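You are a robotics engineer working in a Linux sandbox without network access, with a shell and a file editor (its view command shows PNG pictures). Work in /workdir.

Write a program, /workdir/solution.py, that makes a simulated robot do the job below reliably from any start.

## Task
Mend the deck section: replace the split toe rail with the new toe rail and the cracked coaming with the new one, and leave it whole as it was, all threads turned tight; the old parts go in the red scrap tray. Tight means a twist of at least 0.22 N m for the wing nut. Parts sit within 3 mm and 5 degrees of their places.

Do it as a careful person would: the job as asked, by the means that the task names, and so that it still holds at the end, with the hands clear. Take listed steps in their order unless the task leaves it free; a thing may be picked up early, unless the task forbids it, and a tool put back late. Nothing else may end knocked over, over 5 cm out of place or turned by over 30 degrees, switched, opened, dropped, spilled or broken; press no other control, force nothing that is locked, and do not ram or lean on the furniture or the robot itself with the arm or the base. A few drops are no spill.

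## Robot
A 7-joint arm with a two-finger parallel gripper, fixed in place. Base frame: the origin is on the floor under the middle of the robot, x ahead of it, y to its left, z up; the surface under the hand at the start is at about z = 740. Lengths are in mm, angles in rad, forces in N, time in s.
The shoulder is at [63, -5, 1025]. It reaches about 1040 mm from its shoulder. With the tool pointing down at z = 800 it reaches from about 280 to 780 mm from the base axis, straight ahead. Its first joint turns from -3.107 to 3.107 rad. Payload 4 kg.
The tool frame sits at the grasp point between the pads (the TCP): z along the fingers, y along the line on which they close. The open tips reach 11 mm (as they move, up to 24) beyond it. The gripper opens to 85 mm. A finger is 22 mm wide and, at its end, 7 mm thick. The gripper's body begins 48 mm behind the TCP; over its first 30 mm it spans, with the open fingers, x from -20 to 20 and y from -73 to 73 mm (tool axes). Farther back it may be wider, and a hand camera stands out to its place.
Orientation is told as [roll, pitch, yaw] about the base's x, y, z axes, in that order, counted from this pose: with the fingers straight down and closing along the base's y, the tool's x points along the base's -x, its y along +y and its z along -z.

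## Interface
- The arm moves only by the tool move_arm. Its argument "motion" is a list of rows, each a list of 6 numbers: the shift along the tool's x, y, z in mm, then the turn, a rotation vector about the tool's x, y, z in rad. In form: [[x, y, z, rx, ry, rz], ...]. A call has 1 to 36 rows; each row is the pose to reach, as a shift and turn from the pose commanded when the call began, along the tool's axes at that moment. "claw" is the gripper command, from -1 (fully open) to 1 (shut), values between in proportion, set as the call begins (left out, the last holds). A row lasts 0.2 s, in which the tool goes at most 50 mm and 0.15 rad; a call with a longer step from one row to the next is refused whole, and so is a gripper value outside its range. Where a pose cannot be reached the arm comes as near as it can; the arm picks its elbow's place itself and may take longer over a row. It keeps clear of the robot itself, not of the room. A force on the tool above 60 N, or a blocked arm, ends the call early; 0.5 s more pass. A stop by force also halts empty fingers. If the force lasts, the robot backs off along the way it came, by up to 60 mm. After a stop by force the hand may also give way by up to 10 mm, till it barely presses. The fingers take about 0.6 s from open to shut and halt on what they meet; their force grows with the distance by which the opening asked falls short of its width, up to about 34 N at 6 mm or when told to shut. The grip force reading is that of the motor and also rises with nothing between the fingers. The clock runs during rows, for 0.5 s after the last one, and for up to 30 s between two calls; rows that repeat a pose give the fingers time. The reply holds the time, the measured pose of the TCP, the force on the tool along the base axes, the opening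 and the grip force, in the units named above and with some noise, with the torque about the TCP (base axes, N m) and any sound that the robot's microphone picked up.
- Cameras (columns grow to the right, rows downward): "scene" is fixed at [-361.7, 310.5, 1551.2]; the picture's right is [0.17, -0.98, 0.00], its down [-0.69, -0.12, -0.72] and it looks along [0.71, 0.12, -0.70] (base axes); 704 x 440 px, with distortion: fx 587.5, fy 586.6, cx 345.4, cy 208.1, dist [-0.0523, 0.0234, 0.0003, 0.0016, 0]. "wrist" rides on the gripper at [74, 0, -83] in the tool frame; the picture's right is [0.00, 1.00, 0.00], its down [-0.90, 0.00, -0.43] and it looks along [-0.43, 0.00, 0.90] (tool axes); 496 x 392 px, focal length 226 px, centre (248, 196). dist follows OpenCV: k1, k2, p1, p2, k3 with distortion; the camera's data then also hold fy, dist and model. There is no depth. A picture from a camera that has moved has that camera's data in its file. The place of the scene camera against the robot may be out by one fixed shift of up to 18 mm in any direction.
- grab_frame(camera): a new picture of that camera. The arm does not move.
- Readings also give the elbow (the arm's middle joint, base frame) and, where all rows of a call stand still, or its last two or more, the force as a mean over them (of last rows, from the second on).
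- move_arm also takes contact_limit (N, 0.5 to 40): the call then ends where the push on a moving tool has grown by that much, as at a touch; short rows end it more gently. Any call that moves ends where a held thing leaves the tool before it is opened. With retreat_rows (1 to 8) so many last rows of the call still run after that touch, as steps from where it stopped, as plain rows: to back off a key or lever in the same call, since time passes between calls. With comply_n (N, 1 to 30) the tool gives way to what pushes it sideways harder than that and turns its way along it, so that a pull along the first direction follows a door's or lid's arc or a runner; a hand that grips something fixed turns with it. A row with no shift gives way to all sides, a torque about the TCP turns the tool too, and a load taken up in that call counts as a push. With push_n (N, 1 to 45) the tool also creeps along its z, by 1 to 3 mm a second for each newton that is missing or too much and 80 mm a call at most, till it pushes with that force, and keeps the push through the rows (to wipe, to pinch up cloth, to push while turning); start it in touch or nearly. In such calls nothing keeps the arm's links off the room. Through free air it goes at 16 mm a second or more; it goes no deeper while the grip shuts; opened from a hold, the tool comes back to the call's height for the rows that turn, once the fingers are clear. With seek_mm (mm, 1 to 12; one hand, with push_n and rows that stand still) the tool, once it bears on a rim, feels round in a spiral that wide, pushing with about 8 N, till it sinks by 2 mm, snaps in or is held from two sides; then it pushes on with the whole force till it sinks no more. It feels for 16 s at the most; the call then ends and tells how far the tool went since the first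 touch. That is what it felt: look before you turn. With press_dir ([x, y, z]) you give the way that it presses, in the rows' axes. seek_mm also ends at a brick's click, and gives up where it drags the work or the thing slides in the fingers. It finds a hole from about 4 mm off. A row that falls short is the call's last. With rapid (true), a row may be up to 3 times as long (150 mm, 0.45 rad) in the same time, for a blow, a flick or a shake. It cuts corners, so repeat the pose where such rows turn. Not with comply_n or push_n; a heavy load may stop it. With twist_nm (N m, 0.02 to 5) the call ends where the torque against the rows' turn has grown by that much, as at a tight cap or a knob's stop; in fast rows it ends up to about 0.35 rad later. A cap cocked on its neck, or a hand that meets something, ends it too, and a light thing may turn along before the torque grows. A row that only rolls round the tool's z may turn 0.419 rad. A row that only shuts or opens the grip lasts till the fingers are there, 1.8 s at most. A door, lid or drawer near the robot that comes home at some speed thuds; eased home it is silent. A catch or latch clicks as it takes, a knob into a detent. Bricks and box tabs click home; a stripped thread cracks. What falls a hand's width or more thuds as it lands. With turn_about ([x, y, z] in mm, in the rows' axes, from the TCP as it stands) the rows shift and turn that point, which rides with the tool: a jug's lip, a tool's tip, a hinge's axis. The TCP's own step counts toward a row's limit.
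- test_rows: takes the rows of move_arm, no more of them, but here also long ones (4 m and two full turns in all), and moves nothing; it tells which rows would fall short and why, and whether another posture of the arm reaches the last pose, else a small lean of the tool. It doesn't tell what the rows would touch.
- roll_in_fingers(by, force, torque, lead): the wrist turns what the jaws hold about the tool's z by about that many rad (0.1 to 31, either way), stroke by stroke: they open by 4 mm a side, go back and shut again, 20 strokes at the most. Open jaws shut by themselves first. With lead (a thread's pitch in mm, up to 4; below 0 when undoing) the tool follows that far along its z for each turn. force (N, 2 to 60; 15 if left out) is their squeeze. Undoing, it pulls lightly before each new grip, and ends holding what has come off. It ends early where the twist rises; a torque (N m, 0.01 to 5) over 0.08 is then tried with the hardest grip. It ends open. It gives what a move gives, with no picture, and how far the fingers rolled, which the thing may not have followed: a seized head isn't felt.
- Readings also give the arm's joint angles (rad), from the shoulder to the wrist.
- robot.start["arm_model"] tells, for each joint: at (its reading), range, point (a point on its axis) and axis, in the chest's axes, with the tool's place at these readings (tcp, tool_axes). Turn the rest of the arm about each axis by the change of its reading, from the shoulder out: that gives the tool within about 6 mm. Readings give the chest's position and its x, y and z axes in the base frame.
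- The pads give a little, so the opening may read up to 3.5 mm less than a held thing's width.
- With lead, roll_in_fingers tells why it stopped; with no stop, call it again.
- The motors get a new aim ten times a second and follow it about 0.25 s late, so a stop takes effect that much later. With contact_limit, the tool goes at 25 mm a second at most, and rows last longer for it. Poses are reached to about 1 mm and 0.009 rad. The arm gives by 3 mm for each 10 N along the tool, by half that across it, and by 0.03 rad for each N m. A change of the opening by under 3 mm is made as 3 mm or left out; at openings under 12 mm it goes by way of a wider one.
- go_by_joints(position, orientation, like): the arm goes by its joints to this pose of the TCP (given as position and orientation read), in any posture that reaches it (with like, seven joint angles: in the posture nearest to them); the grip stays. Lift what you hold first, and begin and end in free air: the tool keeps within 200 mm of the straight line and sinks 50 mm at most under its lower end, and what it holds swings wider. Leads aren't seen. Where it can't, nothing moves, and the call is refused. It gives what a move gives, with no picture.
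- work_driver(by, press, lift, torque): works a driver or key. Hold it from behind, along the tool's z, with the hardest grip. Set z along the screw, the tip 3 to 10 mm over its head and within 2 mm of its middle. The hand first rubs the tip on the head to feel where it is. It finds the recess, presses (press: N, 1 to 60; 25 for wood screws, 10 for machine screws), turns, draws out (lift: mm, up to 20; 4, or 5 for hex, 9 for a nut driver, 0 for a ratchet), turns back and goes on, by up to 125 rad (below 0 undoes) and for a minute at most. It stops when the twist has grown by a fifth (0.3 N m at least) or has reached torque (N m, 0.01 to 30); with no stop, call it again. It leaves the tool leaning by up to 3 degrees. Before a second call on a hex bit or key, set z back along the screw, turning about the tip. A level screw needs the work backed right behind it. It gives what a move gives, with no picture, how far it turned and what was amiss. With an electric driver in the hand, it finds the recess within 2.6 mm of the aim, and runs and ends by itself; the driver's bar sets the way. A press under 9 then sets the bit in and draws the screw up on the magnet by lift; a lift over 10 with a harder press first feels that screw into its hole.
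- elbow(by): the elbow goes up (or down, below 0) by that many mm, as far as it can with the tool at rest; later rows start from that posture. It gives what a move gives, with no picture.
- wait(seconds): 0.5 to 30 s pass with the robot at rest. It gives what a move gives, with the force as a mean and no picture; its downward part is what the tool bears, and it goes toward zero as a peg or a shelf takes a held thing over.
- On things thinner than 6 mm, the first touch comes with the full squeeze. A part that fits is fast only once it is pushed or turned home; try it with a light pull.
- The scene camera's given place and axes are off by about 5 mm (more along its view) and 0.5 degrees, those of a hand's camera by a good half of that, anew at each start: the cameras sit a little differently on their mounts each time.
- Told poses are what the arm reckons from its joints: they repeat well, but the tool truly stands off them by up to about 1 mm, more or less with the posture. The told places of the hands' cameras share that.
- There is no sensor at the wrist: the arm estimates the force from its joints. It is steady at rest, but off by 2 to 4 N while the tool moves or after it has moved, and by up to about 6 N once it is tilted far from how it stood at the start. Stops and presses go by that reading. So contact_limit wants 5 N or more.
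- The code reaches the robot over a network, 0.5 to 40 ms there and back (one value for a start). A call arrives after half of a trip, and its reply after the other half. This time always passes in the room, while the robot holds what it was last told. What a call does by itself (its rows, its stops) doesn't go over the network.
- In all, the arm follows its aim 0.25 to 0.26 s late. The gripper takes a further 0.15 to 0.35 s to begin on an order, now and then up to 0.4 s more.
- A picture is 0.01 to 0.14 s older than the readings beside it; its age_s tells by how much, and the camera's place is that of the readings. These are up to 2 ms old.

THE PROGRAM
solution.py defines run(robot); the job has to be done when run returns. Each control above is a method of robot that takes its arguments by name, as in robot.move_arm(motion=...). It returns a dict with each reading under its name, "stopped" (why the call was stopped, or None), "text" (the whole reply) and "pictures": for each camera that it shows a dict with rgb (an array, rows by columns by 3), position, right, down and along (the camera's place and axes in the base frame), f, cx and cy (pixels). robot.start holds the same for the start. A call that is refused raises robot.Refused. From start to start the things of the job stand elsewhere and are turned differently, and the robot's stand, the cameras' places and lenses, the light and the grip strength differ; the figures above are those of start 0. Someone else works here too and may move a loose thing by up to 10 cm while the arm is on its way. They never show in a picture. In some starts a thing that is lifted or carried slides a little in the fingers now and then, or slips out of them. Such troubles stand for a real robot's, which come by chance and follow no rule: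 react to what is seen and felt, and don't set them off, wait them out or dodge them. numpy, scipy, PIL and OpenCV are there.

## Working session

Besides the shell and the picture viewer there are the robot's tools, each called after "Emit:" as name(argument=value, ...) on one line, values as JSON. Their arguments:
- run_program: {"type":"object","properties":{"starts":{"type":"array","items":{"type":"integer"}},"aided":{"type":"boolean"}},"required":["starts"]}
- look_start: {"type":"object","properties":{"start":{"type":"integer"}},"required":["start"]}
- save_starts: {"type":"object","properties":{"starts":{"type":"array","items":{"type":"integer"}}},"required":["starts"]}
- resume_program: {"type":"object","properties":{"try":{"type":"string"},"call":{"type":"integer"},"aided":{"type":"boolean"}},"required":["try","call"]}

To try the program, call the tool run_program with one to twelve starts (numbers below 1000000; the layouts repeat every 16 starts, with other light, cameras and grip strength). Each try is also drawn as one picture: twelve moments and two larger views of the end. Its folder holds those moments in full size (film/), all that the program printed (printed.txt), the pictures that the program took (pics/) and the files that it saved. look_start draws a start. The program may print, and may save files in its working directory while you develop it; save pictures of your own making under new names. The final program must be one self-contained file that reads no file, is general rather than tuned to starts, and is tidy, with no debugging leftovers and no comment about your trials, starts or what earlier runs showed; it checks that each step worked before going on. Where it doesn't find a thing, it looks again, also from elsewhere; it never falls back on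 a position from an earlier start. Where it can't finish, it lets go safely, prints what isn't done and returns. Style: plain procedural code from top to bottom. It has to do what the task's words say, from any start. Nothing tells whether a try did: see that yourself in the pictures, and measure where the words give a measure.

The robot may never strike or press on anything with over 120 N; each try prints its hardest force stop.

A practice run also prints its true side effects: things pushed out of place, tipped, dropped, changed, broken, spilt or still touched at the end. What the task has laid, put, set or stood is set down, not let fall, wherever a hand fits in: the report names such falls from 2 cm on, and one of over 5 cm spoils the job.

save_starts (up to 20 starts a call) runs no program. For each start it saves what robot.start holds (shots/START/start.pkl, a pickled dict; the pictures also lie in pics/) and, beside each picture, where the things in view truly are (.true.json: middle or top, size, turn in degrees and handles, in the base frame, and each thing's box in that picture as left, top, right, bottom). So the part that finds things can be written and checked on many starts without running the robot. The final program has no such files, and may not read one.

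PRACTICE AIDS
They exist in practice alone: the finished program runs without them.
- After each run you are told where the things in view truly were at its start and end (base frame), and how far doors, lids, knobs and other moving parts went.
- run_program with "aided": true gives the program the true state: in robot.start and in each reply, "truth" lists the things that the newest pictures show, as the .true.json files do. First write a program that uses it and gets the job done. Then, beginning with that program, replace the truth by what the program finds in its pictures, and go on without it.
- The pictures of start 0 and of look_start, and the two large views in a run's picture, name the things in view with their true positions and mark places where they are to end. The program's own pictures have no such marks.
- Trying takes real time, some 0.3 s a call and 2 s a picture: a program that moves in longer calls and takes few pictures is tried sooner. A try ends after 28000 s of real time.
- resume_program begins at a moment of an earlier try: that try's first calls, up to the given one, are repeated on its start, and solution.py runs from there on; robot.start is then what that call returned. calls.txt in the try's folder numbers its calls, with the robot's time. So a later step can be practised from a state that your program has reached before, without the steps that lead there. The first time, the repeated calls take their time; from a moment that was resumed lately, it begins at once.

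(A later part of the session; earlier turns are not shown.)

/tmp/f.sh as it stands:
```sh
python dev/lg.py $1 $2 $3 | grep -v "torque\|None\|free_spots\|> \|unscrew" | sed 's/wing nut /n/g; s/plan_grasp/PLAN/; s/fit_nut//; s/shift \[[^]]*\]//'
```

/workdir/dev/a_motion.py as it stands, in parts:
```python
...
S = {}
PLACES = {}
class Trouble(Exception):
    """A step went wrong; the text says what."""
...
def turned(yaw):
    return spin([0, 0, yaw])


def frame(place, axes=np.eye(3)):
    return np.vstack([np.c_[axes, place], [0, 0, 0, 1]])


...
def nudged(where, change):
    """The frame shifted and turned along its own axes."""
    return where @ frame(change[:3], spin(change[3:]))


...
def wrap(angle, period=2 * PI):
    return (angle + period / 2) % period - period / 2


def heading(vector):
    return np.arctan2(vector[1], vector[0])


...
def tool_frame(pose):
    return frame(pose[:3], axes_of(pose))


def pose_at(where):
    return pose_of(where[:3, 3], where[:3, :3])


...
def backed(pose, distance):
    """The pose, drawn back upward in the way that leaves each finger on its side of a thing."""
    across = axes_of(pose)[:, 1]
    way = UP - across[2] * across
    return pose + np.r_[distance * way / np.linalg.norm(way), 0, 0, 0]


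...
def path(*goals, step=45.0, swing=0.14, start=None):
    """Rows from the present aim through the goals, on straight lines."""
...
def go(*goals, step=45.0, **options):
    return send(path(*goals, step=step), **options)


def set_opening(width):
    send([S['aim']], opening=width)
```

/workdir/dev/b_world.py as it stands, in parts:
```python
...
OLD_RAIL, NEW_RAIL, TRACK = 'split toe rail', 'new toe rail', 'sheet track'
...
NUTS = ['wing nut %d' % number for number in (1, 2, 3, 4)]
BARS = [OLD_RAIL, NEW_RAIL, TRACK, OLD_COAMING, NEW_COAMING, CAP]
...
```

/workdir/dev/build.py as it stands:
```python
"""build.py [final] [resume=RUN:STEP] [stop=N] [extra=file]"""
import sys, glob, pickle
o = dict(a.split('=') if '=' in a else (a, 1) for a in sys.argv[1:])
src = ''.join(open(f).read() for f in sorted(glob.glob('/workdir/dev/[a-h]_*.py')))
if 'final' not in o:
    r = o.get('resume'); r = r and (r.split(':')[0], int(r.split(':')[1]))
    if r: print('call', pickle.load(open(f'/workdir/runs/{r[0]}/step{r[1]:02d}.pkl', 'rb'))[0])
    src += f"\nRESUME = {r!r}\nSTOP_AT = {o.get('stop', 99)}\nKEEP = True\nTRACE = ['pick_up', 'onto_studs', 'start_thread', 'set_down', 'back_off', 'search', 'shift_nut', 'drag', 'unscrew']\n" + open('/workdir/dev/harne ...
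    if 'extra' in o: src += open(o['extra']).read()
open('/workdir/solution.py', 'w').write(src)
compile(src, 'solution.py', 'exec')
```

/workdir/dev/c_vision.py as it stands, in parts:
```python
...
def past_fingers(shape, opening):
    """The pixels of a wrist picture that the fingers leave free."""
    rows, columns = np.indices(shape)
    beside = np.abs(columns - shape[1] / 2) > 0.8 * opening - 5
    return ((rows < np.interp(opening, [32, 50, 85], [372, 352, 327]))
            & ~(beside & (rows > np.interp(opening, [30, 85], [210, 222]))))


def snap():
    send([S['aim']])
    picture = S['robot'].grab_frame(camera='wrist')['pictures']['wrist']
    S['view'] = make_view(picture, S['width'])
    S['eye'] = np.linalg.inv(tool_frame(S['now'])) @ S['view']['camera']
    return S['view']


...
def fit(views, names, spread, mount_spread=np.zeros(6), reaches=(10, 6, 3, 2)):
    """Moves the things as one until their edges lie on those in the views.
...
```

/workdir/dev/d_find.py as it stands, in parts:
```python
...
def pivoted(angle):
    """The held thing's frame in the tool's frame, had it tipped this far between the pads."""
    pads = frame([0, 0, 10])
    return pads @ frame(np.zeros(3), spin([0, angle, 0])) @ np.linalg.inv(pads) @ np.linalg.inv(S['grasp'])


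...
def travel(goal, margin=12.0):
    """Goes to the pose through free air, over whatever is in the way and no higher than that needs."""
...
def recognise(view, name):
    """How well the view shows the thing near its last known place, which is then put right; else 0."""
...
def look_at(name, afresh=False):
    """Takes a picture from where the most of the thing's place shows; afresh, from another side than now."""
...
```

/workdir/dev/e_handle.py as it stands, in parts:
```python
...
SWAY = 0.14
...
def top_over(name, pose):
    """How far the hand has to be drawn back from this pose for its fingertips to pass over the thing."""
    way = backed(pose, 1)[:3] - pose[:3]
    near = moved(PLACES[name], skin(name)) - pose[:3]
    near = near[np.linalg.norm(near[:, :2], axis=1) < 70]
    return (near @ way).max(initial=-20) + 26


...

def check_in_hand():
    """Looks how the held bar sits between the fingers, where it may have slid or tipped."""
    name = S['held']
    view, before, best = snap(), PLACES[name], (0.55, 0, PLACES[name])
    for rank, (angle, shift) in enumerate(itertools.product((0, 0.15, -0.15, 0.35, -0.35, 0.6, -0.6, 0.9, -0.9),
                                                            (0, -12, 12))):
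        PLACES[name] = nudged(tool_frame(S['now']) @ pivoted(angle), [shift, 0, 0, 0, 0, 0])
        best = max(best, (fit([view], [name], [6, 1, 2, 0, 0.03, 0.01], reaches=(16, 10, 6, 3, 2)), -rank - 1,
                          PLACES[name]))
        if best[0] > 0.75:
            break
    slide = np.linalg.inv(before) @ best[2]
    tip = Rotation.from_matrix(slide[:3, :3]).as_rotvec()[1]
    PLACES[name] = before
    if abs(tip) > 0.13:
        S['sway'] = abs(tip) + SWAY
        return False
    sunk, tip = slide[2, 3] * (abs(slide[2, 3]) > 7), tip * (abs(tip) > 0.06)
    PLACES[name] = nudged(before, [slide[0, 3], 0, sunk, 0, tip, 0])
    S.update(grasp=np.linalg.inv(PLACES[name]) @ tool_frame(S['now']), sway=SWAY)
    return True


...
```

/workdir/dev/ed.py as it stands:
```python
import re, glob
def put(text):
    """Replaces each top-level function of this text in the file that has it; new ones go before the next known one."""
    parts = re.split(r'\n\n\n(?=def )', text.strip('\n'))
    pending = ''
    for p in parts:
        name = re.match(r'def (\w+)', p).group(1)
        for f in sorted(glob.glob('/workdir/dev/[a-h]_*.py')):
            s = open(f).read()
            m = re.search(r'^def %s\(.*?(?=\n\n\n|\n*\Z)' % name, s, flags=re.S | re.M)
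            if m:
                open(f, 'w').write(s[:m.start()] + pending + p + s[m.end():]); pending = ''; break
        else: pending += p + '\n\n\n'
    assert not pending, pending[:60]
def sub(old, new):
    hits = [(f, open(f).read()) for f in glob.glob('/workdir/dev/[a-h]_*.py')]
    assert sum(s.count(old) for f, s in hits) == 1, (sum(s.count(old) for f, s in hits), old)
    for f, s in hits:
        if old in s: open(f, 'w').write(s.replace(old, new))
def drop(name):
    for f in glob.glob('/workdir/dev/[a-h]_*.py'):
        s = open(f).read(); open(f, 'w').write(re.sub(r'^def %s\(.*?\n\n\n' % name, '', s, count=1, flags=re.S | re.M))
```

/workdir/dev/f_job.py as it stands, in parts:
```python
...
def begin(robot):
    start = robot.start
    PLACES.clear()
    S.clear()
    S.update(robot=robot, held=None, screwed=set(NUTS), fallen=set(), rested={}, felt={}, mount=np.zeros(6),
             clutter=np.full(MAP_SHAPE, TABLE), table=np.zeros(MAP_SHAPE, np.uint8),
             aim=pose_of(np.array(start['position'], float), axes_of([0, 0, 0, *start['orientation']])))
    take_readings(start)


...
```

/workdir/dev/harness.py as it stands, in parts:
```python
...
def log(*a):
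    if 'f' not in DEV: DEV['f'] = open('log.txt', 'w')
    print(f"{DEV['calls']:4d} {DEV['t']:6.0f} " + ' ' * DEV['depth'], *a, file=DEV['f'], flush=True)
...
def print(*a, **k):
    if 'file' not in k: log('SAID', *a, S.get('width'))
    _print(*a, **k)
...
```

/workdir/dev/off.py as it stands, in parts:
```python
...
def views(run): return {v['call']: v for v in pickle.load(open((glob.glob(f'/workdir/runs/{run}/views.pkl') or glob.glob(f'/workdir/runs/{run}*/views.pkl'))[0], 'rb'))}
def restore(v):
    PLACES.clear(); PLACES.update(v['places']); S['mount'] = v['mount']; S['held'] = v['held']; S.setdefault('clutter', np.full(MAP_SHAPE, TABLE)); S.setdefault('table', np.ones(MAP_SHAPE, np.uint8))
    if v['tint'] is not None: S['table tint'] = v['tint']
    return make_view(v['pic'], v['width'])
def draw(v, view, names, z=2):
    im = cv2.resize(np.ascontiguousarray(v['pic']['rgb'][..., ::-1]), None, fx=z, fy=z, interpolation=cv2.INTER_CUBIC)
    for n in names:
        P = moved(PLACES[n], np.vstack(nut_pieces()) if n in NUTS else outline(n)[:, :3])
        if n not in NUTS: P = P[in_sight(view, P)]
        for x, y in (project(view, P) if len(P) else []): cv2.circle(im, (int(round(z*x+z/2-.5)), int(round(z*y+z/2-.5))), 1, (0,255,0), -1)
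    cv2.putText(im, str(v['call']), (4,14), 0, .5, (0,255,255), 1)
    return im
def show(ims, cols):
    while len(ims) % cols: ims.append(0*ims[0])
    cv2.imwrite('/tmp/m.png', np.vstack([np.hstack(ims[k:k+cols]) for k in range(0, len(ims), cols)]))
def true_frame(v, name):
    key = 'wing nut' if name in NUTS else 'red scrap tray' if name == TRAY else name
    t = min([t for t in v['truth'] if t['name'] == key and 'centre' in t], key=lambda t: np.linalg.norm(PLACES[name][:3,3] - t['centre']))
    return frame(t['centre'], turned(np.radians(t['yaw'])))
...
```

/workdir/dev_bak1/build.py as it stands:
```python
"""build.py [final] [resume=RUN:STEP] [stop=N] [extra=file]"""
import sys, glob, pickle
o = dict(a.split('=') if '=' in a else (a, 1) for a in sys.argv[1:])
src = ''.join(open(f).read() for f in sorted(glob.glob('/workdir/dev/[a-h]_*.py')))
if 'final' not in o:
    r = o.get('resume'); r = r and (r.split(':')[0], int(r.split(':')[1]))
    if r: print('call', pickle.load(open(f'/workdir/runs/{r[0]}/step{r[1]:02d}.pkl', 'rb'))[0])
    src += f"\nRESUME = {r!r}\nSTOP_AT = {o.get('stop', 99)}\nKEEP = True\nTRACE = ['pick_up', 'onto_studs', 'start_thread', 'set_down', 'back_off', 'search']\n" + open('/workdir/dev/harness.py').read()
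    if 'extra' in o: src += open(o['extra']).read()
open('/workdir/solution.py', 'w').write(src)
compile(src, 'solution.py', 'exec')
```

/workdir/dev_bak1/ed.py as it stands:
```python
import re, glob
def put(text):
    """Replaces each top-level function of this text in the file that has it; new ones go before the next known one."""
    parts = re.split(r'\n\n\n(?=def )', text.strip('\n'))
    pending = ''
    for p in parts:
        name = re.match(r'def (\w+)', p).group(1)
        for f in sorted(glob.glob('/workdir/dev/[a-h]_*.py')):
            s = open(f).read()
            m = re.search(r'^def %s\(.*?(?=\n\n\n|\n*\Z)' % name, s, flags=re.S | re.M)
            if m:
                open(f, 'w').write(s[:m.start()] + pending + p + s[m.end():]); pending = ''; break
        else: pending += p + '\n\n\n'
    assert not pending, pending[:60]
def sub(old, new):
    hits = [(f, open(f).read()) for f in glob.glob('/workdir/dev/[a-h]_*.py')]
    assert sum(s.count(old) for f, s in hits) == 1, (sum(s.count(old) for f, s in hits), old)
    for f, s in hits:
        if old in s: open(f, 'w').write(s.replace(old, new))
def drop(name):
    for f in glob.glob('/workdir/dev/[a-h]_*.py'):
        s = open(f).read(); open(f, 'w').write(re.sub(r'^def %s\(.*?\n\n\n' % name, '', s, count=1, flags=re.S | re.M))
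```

Emit:
run_program(starts=[16,23,28], aided=true)

```text
start 16: the program ran to its end; ended at 327 s after 169 calls; force stops 0; side effects: none; picture: runs/025_start16/film.png
truly, at the start (base frame, mm): new toe rail middle [205.0, 627.0, 759.0], turned 49.0 degrees; sheet track middle [295.0, 366.0, 825.0], turned -45.0 degrees; new coaming middle [156.0, 725.0, 782.0], turned 32.0 degrees; coaming cap middle [373.0, 443.0, 872.0], turned -45.0 degrees; wing nut middle [224.0, 436.0, 840.0], turned -45.0 degrees; wing nut middle [366.0, 295.0, 840.0], turned -45.0 degrees; wing nut middle [302.0, 514.0, 888.0], turned -45.0 degrees; wing nut middle [443.0, 373.0, 888.0], turned -45.0 degrees; split toe rail middle [295.0, 366.0, 801.0], turned -45.0 degrees; cracked coaming middle [373.0, 443.0, 824.0], turned -45.0 degrees; red scrap tray top [583.0, 209.0, 744.0], turned -45.0 degrees
truly, at the end (base frame, mm): new toe rail middle [205.0, 627.0, 759.0], turned 49.0 degrees; sheet track middle [295.0, 366.0, 825.0], turned -45.0 degrees; new coaming middle [156.0, 725.0, 782.0], turned 32.0 degrees; coaming cap middle [373.0, 443.0, 872.0], turned -45.0 degrees; wing nut middle [224.0, 436.0, 840.0], turned -45.0 degrees; wing nut middle [492.0, 283.0, 753.0], turned 88.0 degrees; wing nut middle [302.0, 514.0, 888.0], turned -45.0 degrees; wing nut middle [443.0, 373.0, 888.0], turned -45.0 degrees; split toe rail middle [295.0, 366.0, 801.0], turned -45.0 degrees; cracked coaming middle [373.0, 443.0, 824.0], turned -45.0 degrees; red scrap tray top [583.0, 209.0, 744.0], turned -45.0 degrees; red scrap tray middle [583.0, 209.0, 757.0], turned -45.0 degrees
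Trouble: the wing nut 1 slipped out of the fingers.
Trouble: the wing nut 1 lies otherwise than it seemed.
Trouble: the wing nut 1 lies otherwise than it seemed.
Trouble: the wing nut 1 lies otherwise than it seemed.
Trouble: the wing nut 1 lies otherwise than it seemed.
Trouble: the wing nut 1 lies otherwise than it seemed.
Not done: wing nut 1.
Not done: wing nut 2.
Not done: wing nut 2.
Not done: wing nut 3.
Not done: wing nut 3.
Not done: wing nut 4.
Not done: wing nut 4.

start 23: the program ran to its end; ended at 673 s after 367 calls; force stops 0; side effects: none; picture: runs/025_start23/film.png
truly, at the start (base frame, mm): new toe rail middle [358.0, 515.0, 759.0], turned 23.0 degrees; sheet track middle [472.0, 260.0, 825.0], turned -45.0 degrees; new coaming middle [208.0, 603.0, 782.0], turned -156.0 degrees; coaming cap middle [549.0, 337.0, 872.0], turned -45.0 degrees; wing nut middle [401.0, 330.0, 840.0], turned -45.0 degrees; wing nut middle [542.0, 189.0, 840.0], turned -45.0 degrees; wing nut middle [479.0, 408.0, 888.0], turned -45.0 degrees; wing nut middle [620.0, 267.0, 888.0], turned -45.0 degrees; split toe rail middle [472.0, 260.0, 801.0], turned -45.0 degrees; cracked coaming middle [549.0, 337.0, 824.0], turned -45.0 degrees; red scrap tray top [760.0, 103.0, 744.0], turned -45.0 degrees
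truly, at the end (base frame, mm): new toe rail middle [358.0, 515.0, 759.0], turned 23.0 degrees; sheet track middle [472.0, 260.0, 825.0], turned -45.0 degrees; new coaming middle [208.0, 603.0, 782.0], turned -156.0 degrees; coaming cap middle [549.0, 337.0, 872.0], turned -45.0 degrees; wing nut middle [278.0, 421.0, 751.0], turned -45.0 degrees; wing nut middle [680.0, 341.0, 751.0], turned -44.0 degrees; wing nut middle [479.0, 408.0, 888.0], turned -45.0 degrees; wing nut middle [689.0, 354.0, 749.0], turned 65.0 degrees; split toe rail middle [472.0, 260.0, 801.0], turned -45.0 degrees; cracked coaming middle [549.0, 337.0, 824.0], turned -45.0 degrees; red scrap tray top [760.0, 103.0, 744.0], turned -45.0 degrees
Trouble: the wing nut 2 slipped out of the fingers.
Trouble: the fingers cannot get at the wing nut 3.
Trouble: the fingers cannot get at the wing nut 3.
Trouble: the fingers cannot get at the wing nut 3.
Trouble: the fingers cannot get at the wing nut 3.
Trouble: the fingers cannot get at the wing nut 3.
Trouble: the fingers cannot get at the wing nut 3.
Not done: wing nut 3.
Not done: wing nut 4.
Not done: wing nut 4.

start 28: the program ran to its end; ended at 901 s after 501 calls; force stops 0; side effects: none; picture: runs/025_start28/film.png
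truly, at the start (base frame, mm): new toe rail middle [373.0, 539.0, 759.0], turned 50.0 degrees; sheet track middle [401.0, 260.0, 825.0], turned -45.0 degrees; new coaming middle [231.0, 674.0, 782.0], turned -174.0 degrees; coaming cap middle [479.0, 337.0, 872.0], turned -45.0 degrees; wing nut middle [330.0, 330.0, 840.0], turned -45.0 degrees; wing nut middle [472.0, 189.0, 840.0], turned -45.0 degrees; wing nut middle [408.0, 408.0, 888.0], turned -45.0 degrees; wing nut middle [549.0, 267.0, 888.0], turned -45.0 degrees; split toe rail middle [401.0, 260.0, 801.0], turned -45.0 degrees; cracked coaming middle [479.0, 337.0, 824.0], turned -45.0 degrees; red scrap tray top [689.0, 103.0, 744.0], turned -45.0 degrees
truly, at the end (base frame, mm): new toe rail middle [373.0, 539.0, 759.0], turned 50.0 degrees; sheet track middle [401.0, 260.0, 825.0], turned -45.0 degrees; new coaming middle [231.0, 674.0, 782.0], turned -174.0 degrees; coaming cap middle [479.0, 337.0, 872.0], turned -45.0 degrees; wing nut middle [224.0, 448.0, 751.0], turned 135.0 degrees; wing nut middle [610.0, 340.0, 751.0], turned -46.0 degrees; wing nut middle [483.0, 467.0, 751.0], turned 135.0 degrees; wing nut middle [656.0, 304.0, 751.0], turned 136.0 degrees; split toe rail middle [401.0, 260.0, 801.0], turned -45.0 degrees; cracked coaming middle [479.0, 337.0, 824.0], turned -45.0 degrees; red scrap tray top [691.0, 102.0, 744.0], turned -45.0 degrees
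Trouble: the fingers cannot get at the wing nut 1.
Trouble: the wing nut 1 slipped out of the fingers.
The deck section is mended.
```

```bash
cd /workdir; sh /tmp/f.sh 025_start16 90 140 | cut -c1-130 | head -14; sh /tmp/f.sh 025_start23 290 345 | cut -c1-130 | head -12;  sh /tmp/f.sh 025_start28 95 215 | cut -c1-130 | head -24
```

```text
## 025_start16  169    327 
 96 175 ! move_arm [416.0, 325.2, 920.4] w 49.9 ['heard: thud']
 97 177 NOTE dropped at [119.6 7.6 146.5]
 97 177 === STEP 1 ready_nut n1
 111 198  n1 q 0.84 at [198.8 30.1 -14. ] yaw -63 up -0.14 err [-0.1 -0. 0.1] 0.8 tilt 98 
 111 198 PLAN n1  lean -0.30 open 65 twist -1.0 -1.2 endlean -0.30 
 115 210  n1 q 0.57 at [193.2 30.9 -14. ] yaw -58 up -0.14 err [-3.7 0.6 -4.2] 6.2 tilt 98 
 119 215 ! move_arm stopped in row 3: the held thing left the tool; the commanded pose is [502.8, 282.8, 798.5] w 10.3 []
 119 215 SAID Trouble: the n1 slipped out of the fingers. 10.3
 125 225  n1 q 0.78 at [196.1 26.2 -14. ] yaw -50 up -0.78 err [-4.9 1.6 3.8] -3.1 tilt 35 
 125 225 PLAN n1  lean -0.30 open 65 twist -1.0 -1.2 endlean -0.30 
 129 235  n1 q 0.59 at [190.9 25. -10.5] yaw -30 up 1.00 err [-5.9 -2.6 -2.5] 17.4 tilt 35 
 129 235 SAID Trouble: the n1 lies otherwise than it seemed. 65.5
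 134 245  n1 q 0.76 at [196.1 26.1 -10.5] yaw -49 up -0.85 err [-3. 0.3 1.3] -1.6 tilt 35 
## 025_start23  367    672 
 326 607 NOTE dropped at [ 88.1 146.2 68.3]
 326 607 === STEP 5 ready_nut n3
 339 624  n3 q 0.74 at [ 87.9 162.8 -14. ] yaw -67 up -0.14 err [ 0.8 -2. -0.1] 3.0 tilt 81 
 339 624 SAID Trouble: the fingers cannot get at the n3. 49.9
 344 632  n3 q 0.74 at [ 88.7 162.3 -14. ] yaw -68 up -0.14 err [ 1.6 -2.1 -0.7] 2.2 tilt 81 
 344 632 SAID Trouble: the fingers cannot get at the n3. 60.1
## 025_start28  501    901 
 96 172 NOTE dropped at [-128.8 20.9 163.6]
 96 172 === STEP 1 ready_nut n1
 110 192  n1 q 0.64 at [-57.7 -25. 31.5] yaw -93 up 1.00 err [ 1.2 -2.2 -2.5] -2.1 tilt 26 
 110 192 SAID Trouble: the fingers cannot get at the n1. 50.0
 115 201  n1 q 0.64 at [-57.6 -24.8 31.5] yaw -94 up 1.00 err [ 1.1 -2. -2.5] -2.9 tilt 26 
 115 201 PLAN n1  lean 0.15 open 44.0 twist -0.1 -0.1 endlean 0.15 
 119 210  n1 q 0.60 at [-56.6 -24.5 31.5] yaw -94 up 1.00 err [ 0.7 -1.1 -2.5] -2.8 tilt 26 
 131 227  n1 q 0.74 at [-60. 154.7 -10.5] yaw -87 up 1.00 err [ 0.3 -1.1 -0.5] -0.5 tilt 0 
 131 227 PLAN n1  lean 0.00 open 41.0 twist 0.0 -1.2 endlean 0.00 
 135 231  n1 q 0.81 at [-60.2 155.1 -10.5] yaw -88 up 1.00 err [-0.1 -1.3 -0.5] -1.4 tilt 0 
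 139 236 NOTE fetched 15.9 at [-60.3 155.4 10. ] yaw -89 up 1.00 err [-0.4 -1.4 -0. ] -1.5 tilt 1
 140 240 ! move_arm stopped in row 14: the held thing left the tool; the commanded pose is [604.9, 346.9, 846.3] w 0.0 []
 140 240 SAID Trouble: the n1 slipped out of the fingers. 0.0
 157 268  n1 q 0.78 at [ 58.8 150.1 -10.5] yaw -14 up 1.00 err [-2.1 1. -0.5] -0.4 tilt 0 
 157 268 PLAN n1  lean 0.00 open 41.0 twist -1.6 -1.2 endlean 0.00 
 161 272  n1 q 0.80 at [ 58.4 150.1 -10.5] yaw -14 up 1.00 err [-2.5 0.9 -0.5] 0.4 tilt 0 
 165 277 NOTE fetched 15.9 at [ 59. 149.8 10.3] yaw -14 up 1.00 err [-2.3 -0.1 -0.7] 0.3 tilt 0
 168 283 lower n1 short 7.7 w 15.9 touch at [ 90. 147.6 -10.8] yaw -0 up 1.00 err [-1.7 0.4 -0.8] 0.9 tilt 0 
 170 285 === STEP 2 drop_nut n2
 185 314 align_deck n2 [329.7 331.1] [440.9 300.8] -44.93 
```

```bash
cd /workdir; cat > /tmp/e.py <<'EOF'
import sys; sys.path.insert(0,'/workdir/dev')
from ed import *
put('''
def check_from_above(name):
    """Takes a last look at the thing from just over it, and follows a small shift."""
    planned, before = PLACES[name], S['match']
    quality = recognise(snap(), name)
    shift, turn = (PLACES[name] - planned)[:3, 3], wrap(heading(PLACES[name][:, 0]) - heading(planned[:, 0]))
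    if quality < before - 0.12 and np.linalg.norm(shift) < 12 and (quality or name in S['doubted']):
        PLACES[name] = planned
    elif not quality or np.linalg.norm(shift) > 6 or abs(turn) > (0.4 if name in NUTS else 0.1):
        S['doubted'].add(name)
        raise Trouble('the %s is not where it seemed to be' % name)
    elif name in NUTS:
        PLACES[name] = frame(planned[:3, 3] + shift * [1, 1, 0], turned(turn) @ planned[:3, :3])
    S['doubted'].discard(name)


def grip(name, grasp, width, opening):
    """Comes down round the thing and shuts the fingers on it."""
    set_opening(opening)
    pose = pose_at(PLACES[name] @ grasp)
    clear = top_over(name, pose) + 14
    travel(backed(pose, clear), 8)
    check_from_above(name)
    pose = pose_at(PLACES[name] @ grasp)
    go(backed(pose, clear - 6))
    if not go(pose, step=5, contact_limit=12) and S['now'][2] > pose[2] + 2.5:
        raise Trouble('the fingers struck something at the %s' % name)
    set_opening(0)
    if not (6 < S['width'] < width + 4 if name in NUTS else abs(S['width'] - width + 0.5) < 2.5):
        raise Trouble('the fingers did not close on the %s' % name)
    offset = np.linalg.inv(tool_frame(pose)) @ tool_frame(S['now'])
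    S['rested'][name] = PLACES[name]
    S.update(held=name, opening=opening, grasp=grasp @ frame(offset[:3, 3] * [1, 0, 1]), sway=SWAY)


def found_at(name, place):
    """Looks closely at this place, from two sides if in doubt, and tells whether the thing is there."""
    PLACES[name] = place
    S['match'] = first = recognise(look_at(name), name)
    if first > 0.62 or (name in NUTS and not first):
        return first > 0
    S['match'] = recognise(look_at(name, afresh=True), name)
    return S['match'] > 0.56 or (name in BARS and first > 0)
''')
sub("fallen=set(), rested={}, felt={}, mount=np.zeros(6),\n             clutter", "fallen=set(), doubted=set(), rested={}, felt={},\n             mount=np.zeros(6), clutter")
EOF
python /tmp/e.py; python dev/build.py
```

```text
(no output)
```

Emit:
run_program(starts=[1,2,8,10,13,14,15], aided=true)

```text
start 1: the program ran to its end; ended at 1509 s after 833 calls; force stops 0; side effects: none; picture: runs/026_start1/film.png
truly, at the start (base frame, mm): new toe rail middle [271.0, 483.0, 759.0], turned 47.0 degrees; sheet track middle [401.0, 260.0, 825.0], turned -45.0 degrees; new coaming middle [276.0, 670.0, 782.0], turned 67.0 degrees; coaming cap middle [479.0, 337.0, 872.0], turned -45.0 degrees; wing nut middle [330.0, 330.0, 840.0], turned -45.0 degrees; wing nut middle [472.0, 189.0, 840.0], turned -45.0 degrees; wing nut middle [408.0, 408.0, 888.0], turned -45.0 degrees; wing nut middle [549.0, 267.0, 888.0], turned -45.0 degrees; split toe rail middle [401.0, 260.0, 801.0], turned -45.0 degrees; cracked coaming middle [479.0, 337.0, 824.0], turned -45.0 degrees; red scrap tray top [689.0, 103.0, 744.0], turned -45.0 degrees
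truly, at the end (base frame, mm): new toe rail middle [401.0, 260.0, 801.0], turned -45.0 degrees; sheet track middle [401.0, 260.0, 825.0], turned -45.0 degrees; new coaming middle [479.0, 337.0, 824.0], turned 135.0 degrees; coaming cap middle [479.0, 338.0, 872.0], turned -45.0 degrees; wing nut middle [330.0, 330.0, 840.0], turned 86.0 degrees; wing nut middle [472.0, 189.0, 840.0], turned -95.0 degrees; wing nut middle [408.0, 408.0, 888.0], turned 95.0 degrees; wing nut middle [549.0, 267.0, 888.0], turned -93.0 degrees; split toe rail middle [664.0, 128.0, 763.0], turned 45.0 degrees; cracked coaming middle [714.0, 78.0, 786.0], turned -135.0 degrees; red scrap tray top [689.0, 103.0, 744.0], turned -45.0 degrees
Trouble: the cracked coaming slipped out of the fingers.
The deck section is mended.

start 2: the program ran to its end; ended at 1502 s after 823 calls; force stops 0; side effects: none; picture: runs/026_start2/film.png
truly, at the start (base frame, mm): new toe rail middle [270.0, 567.0, 759.0], turned -160.0 degrees; sheet track middle [401.0, 330.0, 825.0], turned -45.0 degrees; new coaming middle [159.0, 674.0, 782.0], turned 36.0 degrees; coaming cap middle [479.0, 408.0, 872.0], turned -45.0 degrees; wing nut middle [330.0, 401.0, 840.0], turned -45.0 degrees; wing nut middle [472.0, 260.0, 840.0], turned -45.0 degrees; wing nut middle [408.0, 479.0, 888.0], turned -45.0 degrees; wing nut middle [549.0, 337.0, 888.0], turned -45.0 degrees; split toe rail middle [401.0, 330.0, 801.0], turned -45.0 degrees; cracked coaming middle [479.0, 408.0, 824.0], turned -45.0 degrees; red scrap tray top [689.0, 173.0, 744.0], turned -45.0 degrees
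truly, at the end (base frame, mm): new toe rail middle [401.0, 331.0, 801.0], turned 135.0 degrees; sheet track middle [402.0, 330.0, 825.0], turned -45.0 degrees; new coaming middle [479.0, 409.0, 824.0], turned -45.0 degrees; coaming cap middle [479.0, 408.0, 872.0], turned -45.0 degrees; wing nut middle [330.0, 401.0, 840.0], turned 87.0 degrees; wing nut middle [472.0, 260.0, 840.0], turned 90.0 degrees; wing nut middle [408.0, 479.0, 888.0], turned 86.0 degrees; wing nut middle [549.0, 337.0, 888.0], turned 92.0 degrees; split toe rail middle [664.0, 199.0, 763.0], turned -135.0 degrees; cracked coaming middle [714.0, 148.0, 786.0], turned -135.0 degrees; red scrap tray top [689.0, 173.0, 744.0], turned -45.0 degrees
The deck section is mended.

start 8: the program ran to its end; ended at 599 s after 391 calls; force stops 0; side effects: none; picture: runs/026_start8/film.png
truly, at the start (base frame, mm): new toe rail middle [325.0, 671.0, 759.0], turned 38.0 degrees; sheet track middle [366.0, 366.0, 825.0], turned -45.0 degrees; new coaming middle [218.0, 755.0, 782.0], turned 23.0 degrees; coaming cap middle [443.0, 443.0, 872.0], turned -45.0 degrees; wing nut middle [295.0, 436.0, 840.0], turned -45.0 degrees; wing nut middle [436.0, 295.0, 840.0], turned -45.0 degrees; wing nut middle [373.0, 514.0, 888.0], turned -45.0 degrees; wing nut middle [514.0, 373.0, 888.0], turned -45.0 degrees; split toe rail middle [366.0, 366.0, 801.0], turned -45.0 degrees; cracked coaming middle [443.0, 443.0, 824.0], turned -45.0 degrees; red scrap tray top [654.0, 209.0, 744.0], turned -45.0 degrees
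truly, at the end (base frame, mm): new toe rail middle [365.0, 366.0, 801.0], turned -45.0 degrees; sheet track middle [366.0, 365.0, 825.0], turned -45.0 degrees; new coaming middle [218.0, 755.0, 782.0], turned 23.0 degrees; coaming cap middle [443.0, 443.0, 872.0], turned -45.0 degrees; wing nut middle [168.0, 548.0, 751.0], turned 113.0 degrees; wing nut middle [575.0, 447.0, 751.0], turned 112.0 degrees; wing nut middle [373.0, 514.0, 888.0], turned -45.0 degrees; wing nut middle [514.0, 373.0, 888.0], turned -45.0 degrees; split toe rail middle [636.0, 242.0, 763.0], turned -135.0 degrees; cracked coaming middle [443.0, 443.0, 824.0], turned -45.0 degrees; red scrap tray top [654.0, 209.0, 744.0], turned -45.0 degrees; red scrap tray middle [654.0, 209.0, 757.0], turned -45.0 degrees
Trouble: the sheet track tipped in the fingers.
Trouble: the sheet track tipped in the fingers.
Trouble: the sheet track tipped in the fingers.
Trouble: the sheet track tipped in the fingers.
Trouble: the sheet track tipped in the fingers.
Trouble: the sheet track tipped in the fingers.
Trouble: the sheet track tipped in the fingers.
Not done: put the sheet track back.
Not done: screw the wing nut 1 on tight.
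Not done: screw the wing nut 2 on tight.
Not done: take off the wing nut 3.
Not done: take off the wing nut 4.
Not done: take off the coaming cap.
Not done: put the cracked coaming in the tray.
Not done: fit the new coaming.
Not done: put the coaming cap back.
Not done: screw the wing nut 3 on tight.
Not done: screw the wing nut 4 on tight.
Not done: see that the split toe rail is still in the tray.
Not done: see that the cracked coaming is still in the tray.

start 10: the program ran to its end; ended at 1548 s after 858 calls; force stops 0; side effects: none; picture: runs/026_start10/film.png
truly, at the start (base frame, mm): new toe rail middle [200.0, 607.0, 759.0], turned 55.0 degrees; sheet track middle [330.0, 401.0, 825.0], turned -45.0 degrees; new coaming middle [175.0, 765.0, 782.0], turned 54.0 degrees; coaming cap middle [408.0, 479.0, 872.0], turned -45.0 degrees; wing nut middle [260.0, 472.0, 840.0], turned -45.0 degrees; wing nut middle [401.0, 330.0, 840.0], turned -45.0 degrees; wing nut middle [337.0, 549.0, 888.0], turned -45.0 degrees; wing nut middle [479.0, 408.0, 888.0], turned -45.0 degrees; split toe rail middle [330.0, 401.0, 801.0], turned -45.0 degrees; cracked coaming middle [408.0, 479.0, 824.0], turned -45.0 degrees; red scrap tray top [619.0, 244.0, 744.0], turned -45.0 degrees
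truly, at the end (base frame, mm): new toe rail middle [331.0, 400.0, 801.0], turned 135.0 degrees; sheet track middle [330.0, 400.0, 825.0], turned -45.0 degrees; new coaming middle [408.0, 478.0, 824.0], turned 135.0 degrees; coaming cap middle [408.0, 479.0, 872.0], turned -45.0 degrees; wing nut middle [260.0, 472.0, 840.0], turned 84.0 degrees; wing nut middle [401.0, 330.0, 840.0], turned 87.0 degrees; wing nut middle [337.0, 549.0, 888.0], turned 87.0 degrees; wing nut middle [479.0, 408.0, 888.0], turned -89.0 degrees; split toe rail middle [596.0, 271.0, 763.0], turned -135.0 degrees; cracked coaming middle [644.0, 218.0, 786.0], turned -135.0 degrees; red scrap tray top [619.0, 244.0, 744.0], turned -45.0 degrees; red scrap tray middle [619.0, 244.0, 757.0], turned -45.0 degrees
Trouble: the coaming cap slipped out of the fingers.
Trouble: the cracked coaming slipped out of the fingers.
The deck section is mended.

start 13: the program ran to its end; ended at 1535 s after 826 calls; force stops 0; side effects: none; picture: runs/026_start13/film.png
truly, at the start (base frame, mm): new toe rail middle [336.0, 603.0, 759.0], turned -136.0 degrees; sheet track middle [401.0, 330.0, 825.0], turned -45.0 degrees; new coaming middle [246.0, 697.0, 782.0], turned 61.0 degrees; coaming cap middle [479.0, 408.0, 872.0], turned -45.0 degrees; wing nut middle [330.0, 401.0, 840.0], turned -45.0 degrees; wing nut middle [472.0, 260.0, 840.0], turned -45.0 degrees; wing nut middle [408.0, 479.0, 888.0], turned -45.0 degrees; wing nut middle [549.0, 337.0, 888.0], turned -45.0 degrees; split toe rail middle [401.0, 330.0, 801.0], turned -45.0 degrees; cracked coaming middle [479.0, 408.0, 824.0], turned -45.0 degrees; red scrap tray top [689.0, 173.0, 744.0], turned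 -45.0 degrees; red scrap tray middle [689.0, 173.0, 757.0], turned -45.0 degrees
truly, at the end (base frame, mm): new toe rail middle [401.0, 330.0, 801.0], turned 135.0 degrees; sheet track middle [400.0, 331.0, 825.0], turned -45.0 degrees; new coaming middle [479.0, 409.0, 824.0], turned 135.0 degrees; coaming cap middle [478.0, 409.0, 872.0], turned -45.0 degrees; wing nut middle [330.0, 401.0, 840.0], turned 97.0 degrees; wing nut middle [472.0, 260.0, 840.0], turned 88.0 degrees; wing nut middle [408.0, 479.0, 888.0], turned 93.0 degrees; wing nut middle [549.0, 337.0, 888.0], turned 92.0 degrees; split toe rail middle [664.0, 198.0, 763.0], turned -135.0 degrees; cracked coaming middle [715.0, 148.0, 786.0], turned -135.0 degrees; red scrap tray top [689.0, 173.0, 744.0], turned -45.0 degrees
The deck section is mended.

start 14: the program ran to its end; ended at 590 s after 384 calls; force stops 0; side effects: none; picture: runs/026_start14/film.png
truly, at the start (base frame, mm): new toe rail middle [368.0, 573.0, 759.0], turned 55.0 degrees; sheet track middle [472.0, 260.0, 825.0], turned -45.0 degrees; new coaming middle [248.0, 620.0, 782.0], turned 41.0 degrees; coaming cap middle [549.0, 337.0, 872.0], turned -45.0 degrees; wing nut middle [401.0, 330.0, 840.0], turned -45.0 degrees; wing nut middle [542.0, 189.0, 840.0], turned -45.0 degrees; wing nut middle [479.0, 408.0, 888.0], turned -45.0 degrees; wing nut middle [620.0, 267.0, 888.0], turned -45.0 degrees; split toe rail middle [472.0, 260.0, 801.0], turned -45.0 degrees; cracked coaming middle [549.0, 337.0, 824.0], turned -45.0 degrees; red scrap tray top [760.0, 103.0, 744.0], turned -45.0 degrees
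truly, at the end (base frame, mm): new toe rail middle [473.0, 259.0, 801.0], turned 135.0 degrees; sheet track middle [417.0, 189.0, 745.0], turned -43.0 degrees; new coaming middle [248.0, 620.0, 782.0], turned 41.0 degrees; coaming cap middle [549.0, 337.0, 872.0], turned -45.0 degrees; wing nut middle [255.0, 411.0, 751.0], turned 112.0 degrees; wing nut middle [680.0, 342.0, 751.0], turned 112.0 degrees; wing nut middle [479.0, 408.0, 888.0], turned -45.0 degrees; wing nut middle [620.0, 267.0, 888.0], turned -45.0 degrees; split toe rail middle [736.0, 129.0, 763.0], turned 45.0 degrees; cracked coaming middle [549.0, 337.0, 824.0], turned -45.0 degrees; red scrap tray top [760.0, 103.0, 744.0], turned -45.0 degrees
Trouble: the sheet track tipped in the fingers.
Trouble: the sheet track tipped in the fingers.
Trouble: the sheet track tipped in the fingers.
Trouble: the sheet track slipped out of the fingers.
Trouble: the sheet track tipped in the fingers.
Trouble: the sheet track tipped in the fingers.
Trouble: the sheet track slipped out of the fingers.
Not done: put the sheet track back.
Not done: screw the wing nut 1 on tight.
Not done: screw the wing nut 2 on tight.
Not done: take off the wing nut 3.
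Not done: take off the wing nut 4.
Not done: take off the coaming cap.
Not done: put the cracked coaming in the tray.
Not done: fit the new coaming.
Not done: put the coaming cap back.
Not done: screw the wing nut 3 on tight.
Not done: screw the wing nut 4 on tight.
Not done: see that the split toe rail is still in the tray.
Not done: see that the cracked coaming is still in the tray.

start 15: the program ran to its end; ended at 447 s after 257 calls; force stops 0; side effects: none; picture: runs/026_start15/film.png
truly, at the start (base frame, mm): new toe rail middle [636.0, 208.0, 759.0], turned 2.0 degrees; sheet track middle [567.0, 0.0, 825.0], turned -90.0 degrees; new coaming middle [634.0, 377.0, 782.0], turned -18.0 degrees; coaming cap middle [677.0, 0.0, 872.0], turned -90.0 degrees; wing nut middle [567.0, 100.0, 840.0], turned -90.0 degrees; wing nut middle [567.0, -100.0, 840.0], turned -90.0 degrees; wing nut middle [677.0, 100.0, 888.0], turned -90.0 degrees; wing nut middle [677.0, -100.0, 888.0], turned -90.0 degrees; split toe rail middle [567.0, 0.0, 801.0], turned -90.0 degrees; cracked coaming middle [677.0, 0.0, 824.0], turned -90.0 degrees; red scrap tray top [660.0, -315.0, 744.0], turned -90.0 degrees
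truly, at the end (base frame, mm): new toe rail middle [636.0, 208.0, 759.0], turned 2.0 degrees; sheet track middle [478.0, -1.0, 745.0], turned -90.0 degrees; new coaming middle [634.0, 377.0, 782.0], turned -18.0 degrees; coaming cap middle [677.0, 0.0, 872.0], turned -90.0 degrees; wing nut middle [574.0, 259.0, 751.0], turned 67.0 degrees; wing nut middle [772.0, -80.0, 751.0], turned 67.0 degrees; wing nut middle [677.0, 100.0, 888.0], turned -90.0 degrees; split toe rail middle [662.0, -279.0, 763.0], turned 180.0 degrees; cracked coaming middle [677.0, 0.0, 824.0], turned -90.0 degrees
Trouble: the fingers cannot get at the new toe rail.
Trouble: the fingers cannot get at the new toe rail.
Trouble: the fingers cannot get at the new toe rail.
Trouble: the fingers cannot get at the new toe rail.
Trouble: the fingers cannot get at the new toe rail.
Trouble: the fingers cannot get at the new toe rail.
Not done: fit the new toe rail.
Not done: put the sheet track back.
Not done: screw the wing nut 1 on tight.
Not done: screw the wing nut 2 on tight.
Not done: take off the wing nut 3.
Not done: take off the wing nut 4.
Not done: take off the coaming cap.
Not done: put the cracked coaming in the tray.
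Not done: fit the new coaming.
Not done: put the coaming cap back.
Not done: screw the wing nut 3 on tight.
Not done: screw the wing nut 4 on tight.
Not done: see that the split toe rail is still in the tray.
Not done: see that the cracked coaming is still in the tray.
```

```bash
cd /workdir; python - <<'EOF'
import re
for r in ('026_start8','026_start14'):
    L=open(f'/workdir/runs/{r}/log.txt').read().split('\n')
    i=[k for k,l in enumerate(L) if 'tipped' in l][0]
    for l in L[i-9:i+1]: print(re.sub(' +',' ',l)[:150])
    print([l.split()[0] for l in L if 'tipped' in l])
EOF
```

```text
 185 336 fit sheet track q 0.43 at [-14.8 -57.5 103.3] yaw 2 up 0.88 err [-12.9 -0. -5.5] 1.9 tilt 0 
 185 336 fit sheet track q 0.29 at [ 6. -56.5 86. ] yaw 2 up 0.86 err [ 14. 0.1 -10.2] 2.0 tilt 0 
 185 336 fit sheet track q 0.29 at [ 3.4 -57.8 111.8] yaw -2 up 0.86 err [ 8.7 -0.4 6.2] -1.7 tilt 0 
 185 336 fit sheet track q 0.30 at [-19. -57.2 98.1] yaw -2 up 0.86 err [-17.6 -0.6 6. ] -1.9 tilt 0 
 185 336 fit sheet track q 0.43 at [ 13.5 -57.9 116.7] yaw -2 up 0.84 err [20. -0.2 4.5] -1.9 tilt 0 
 185 336 fit sheet track q 0.00 at [-12.7 -57. 98.4] yaw -0 up 0.62 err [ -4.6 0. -11.5] -0.1 tilt 0 
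 185 336 fit sheet track q 0.00 at [-20.1 -57. 107.8] yaw -0 up 0.62 err [-16.6 0. -11.5] -0.1 tilt 0 
 185 336 fit sheet track q 0.00 at [ -1.3 -56.5 91.4] yaw -0 up 0.65 err [ 7.7 0.6 -7.3] -0.1 tilt 0 
 185 336 fit sheet track q 0.83 at [ 3.2 -57.7 112.4] yaw -3 up 0.63 err [10.6 -0.2 3.5] -2.8 tilt 0 
 185 336 SAID Trouble: the sheet track tipped in the fingers. 24.2
['185', '269', '296', '318', '340', '361', '385']
 186 346 fit sheet track q 0.23 at [ -9.3 -56.6 114.3] yaw -2 up 0.85 err [-15.4 0.1 5. ] -1.9 tilt 0 
 186 346 fit sheet track q 0.38 at [-14. -56.6 117.4] yaw -2 up 0.85 err [-21.1 0. 5. ] -1.8 tilt 0 
 186 346 fit sheet track q 0.00 at [ 5.5 -57.2 102.4] yaw 0 up 0.83 err [ 3.3 -0. 2.8] 0.2 tilt 0 
 186 346 fit sheet track q 0.00 at [ 1.3 -58.4 92.2] yaw 0 up 0.66 err [-7.3 -1.2 -6.5] 0.3 tilt 0 
 186 346 fit sheet track q 0.00 at [ 2.3 -58.8 90.4] yaw 1 up 0.63 err [-8.3 -1.6 -8.3] 1.0 tilt 0 
 186 346 fit sheet track q 0.00 at [ 19. -57.1 107.3] yaw 0 up 0.62 err [ 15.2 -0. -10.7] 0.4 tilt 0 
 186 346 fit sheet track q 0.00 at [ -4.6 -57.2 113.5] yaw 0 up 0.62 err [-12.6 -0. 2.6] 0.1 tilt 0 
 186 346 fit sheet track q 0.00 at [-12.1 -57.2 122.9] yaw 0 up 0.62 err [-24.6 -0. 2.6] 0.1 tilt 0 
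 186 346 fit sheet track q 0.00 at [ 2.9 -57.2 104.1] yaw 0 up 0.62 err [-0.6 -0. 2.6] 0.1 tilt 0 
 186 346 SAID Trouble: the sheet track tipped in the fingers. 23.9
['186', '271', '296', '337', '361']
```

```bash
cd /workdir; cat > /tmp/t.py <<'EOF'
exec(open('/workdir/dev/off.py').read())
ims=[]
for run,c in (('026_start8',185),('026_start8',269),('026_start14',186),('026_start14',271)):
    v=views(run)[c]; view=restore(v); ims.append(draw(v,view,[TRACK],1)); 
    q=fit([view],[TRACK],[6,1,2,0,.03,.01],reaches=(16,10,6,3,2)); print(c,q,v['width'], (np.linalg.inv(v['places'][TRACK])@PLACES[TRACK])[:3,3])
show(ims,2)
EOF
python /tmp/t.py
```

```text
185 0.5 24.2 [-1.18  0.07 -2.74]
269 0.59375 24.2 [ 0.39 -0.01 -2.39]
186 0.6571428571428571 23.9 [ 1.79 -0.29 -3.94]
271 0.6 23.9 [ 0.03 -0.25 -3.77]
```

View /tmp/m.png

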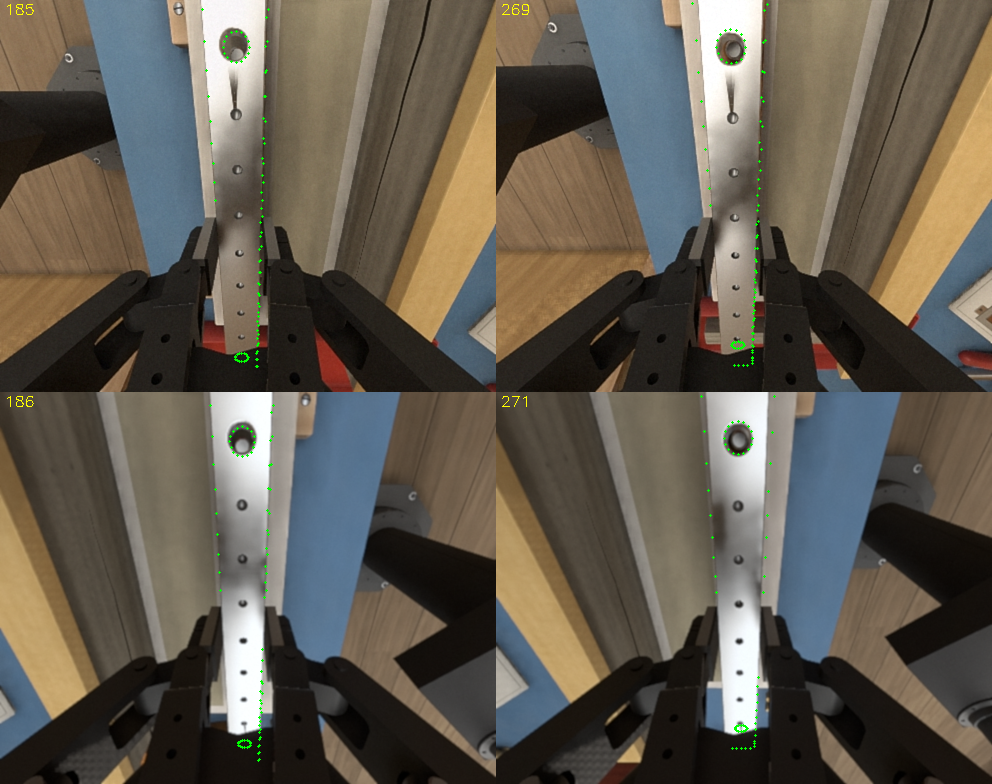

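```bash
cd /workdir; cat > /tmp/e.py <<'EOF'
import sys; sys.path.insert(0,'/workdir/dev')
from ed import *
sub("np.interp(opening, [32, 50, 85], [372, 352, 327])", "np.interp(opening, [50, 85], [332, 322])")
put('''
def check_in_hand():
    """Looks how the held bar sits between the fingers, where it may have slid; tells whether it hangs level."""
    name = S['held']
    view, before, fits = snap(), PLACES[name], []
    for angle, shift in itertools.product((0, 0.15, -0.15, 0.35, -0.35, 0.6, -0.6, 0.9, -0.9), (0, -12, 12)):
        PLACES[name] = nudged(tool_frame(S['now']) @ pivoted(angle), [shift, 0, 0, 0, 0, 0])
        quality = fit([view], [name], [6, 1, 2, 0, 0.03, 0.01], reaches=(16, 10, 6, 3, 2))
        slide = np.linalg.inv(before) @ PLACES[name]
        tip = Rotation.from_matrix(slide[:3, :3]).as_rotvec()[1]
        fits.append((quality - 0.3 * (abs(tip) > 0.13), tip, slide[0, 3], slide[2, 3]))
        if fits[-1][0] > 0.7:
            break
    _, tip, slid, sunk = max(fits + [(0.5, 0, 0, 0)])
    PLACES[name] = before
    if abs(tip) > 0.13:
        S['sway'] = abs(tip) + SWAY
        return False
    PLACES[name] = nudged(before, [slid, 0, sunk * (abs(sunk) > 7), 0, tip * (abs(tip) > 0.06), 0])
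    S.update(grasp=np.linalg.inv(PLACES[name]) @ tool_frame(S['now']), sway=SWAY)
    return True
''')
EOF
python /tmp/e.py; cat > /tmp/t.py <<'EOF'
exec(open('/workdir/dev/off.py').read())
for run in sorted(glob.glob('runs/026_*')):
    out=[]
    for c,v in views(run[5:]).items():
        if v['held'] in BARS:
            view=restore(v); n=v['held']; T=true_frame(v,n); B=PLACES[n]
            q=fit([view],[n],[6,1,2,0,.03,.01],reaches=(16,10,6,3,2)); e=B[:3,:3].T@(PLACES[n]-T)[:3,3]
            out.append(f"{BARS.index(n)}:{q:.2f}/{e[0]:.0f}" + (f"/z{e[2]:.0f}" if abs(e[2])>5 else ''))
    print(run[9:], ' '.join(out[:18]))
EOF
python /tmp/t.py
```

```text
start1 2:0.57/1 2:0.79/0 0:1.00/0 0:1.00/0 0:1.00/0 1:1.00/0 1:1.00/1 2:0.86/1 2:0.64/0 5:1.00/-0 5:1.00/0 3:1.00/-1 3:1.00/-0 3:1.00/-0 4:1.00/1 4:1.00/1 5:1.00/-0 5:1.00/-0
start10 2:0.95/-2 2:0.85/-0 0:0.94/-0 0:1.00/0 0:1.00/-1 1:1.00/1 1:1.00/1 2:0.79/-2 2:0.86/-1 5:1.00/-1 3:1.00/-0 3:1.00/-0 3:1.00/-1 4:1.00/2 4:1.00/1 5:1.00/-1 5:1.00/-1
start13 2:1.00/0 2:1.00/1 0:1.00/1 0:1.00/-1 0:1.00/0 1:1.00/1 1:1.00/1 2:0.93/1 2:0.93/2 5:1.00/1 5:1.00/1 3:1.00/1 3:1.00/0 3:1.00/-0 4:1.00/1 4:1.00/0 5:1.00/1 5:1.00/2
start14 2:0.86/-2 2:1.00/0 0:1.00/0 0:1.00/1 0:1.00/1 1:1.00/1 1:1.00/1 2:1.00/-1 2:0.89/-0 2:0.93/-1 2:0.98/-1 2:0.91/-1 2:0.98/-0 2:1.00/-1 2:0.98/-0 2:0.93/0 2:0.91/-0 2:0.97/-1
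start15 2:1.00/2 2:0.93/1 0:1.00/0 0:1.00/-1 0:1.00/-1
start2 2:0.71/1 2:0.79/-0 0:1.00/-1 0:1.00/-1 0:1.00/-1 1:1.00/2 1:1.00/0 2:0.71/1 2:0.93/1 5:1.00/1 5:1.00/1 3:0.96/-0 3:1.00/-1 3:1.00/-1 4:1.00/2 4:1.00/1 5:1.00/1 5:0.95/1
start8 2:0.71/-1 2:0.93/-1 0:1.00/-1 0:1.00/0 0:1.00/0 1:1.00/0 1:1.00/1 2:0.86/-2 2:0.98/-1 2:0.89/-0 2:0.86/-1 2:0.93/-1 2:1.00/0 2:0.86/-1 2:0.93/-1 2:0.93/-1 2:0.79/-1 2:0.86/-1
```

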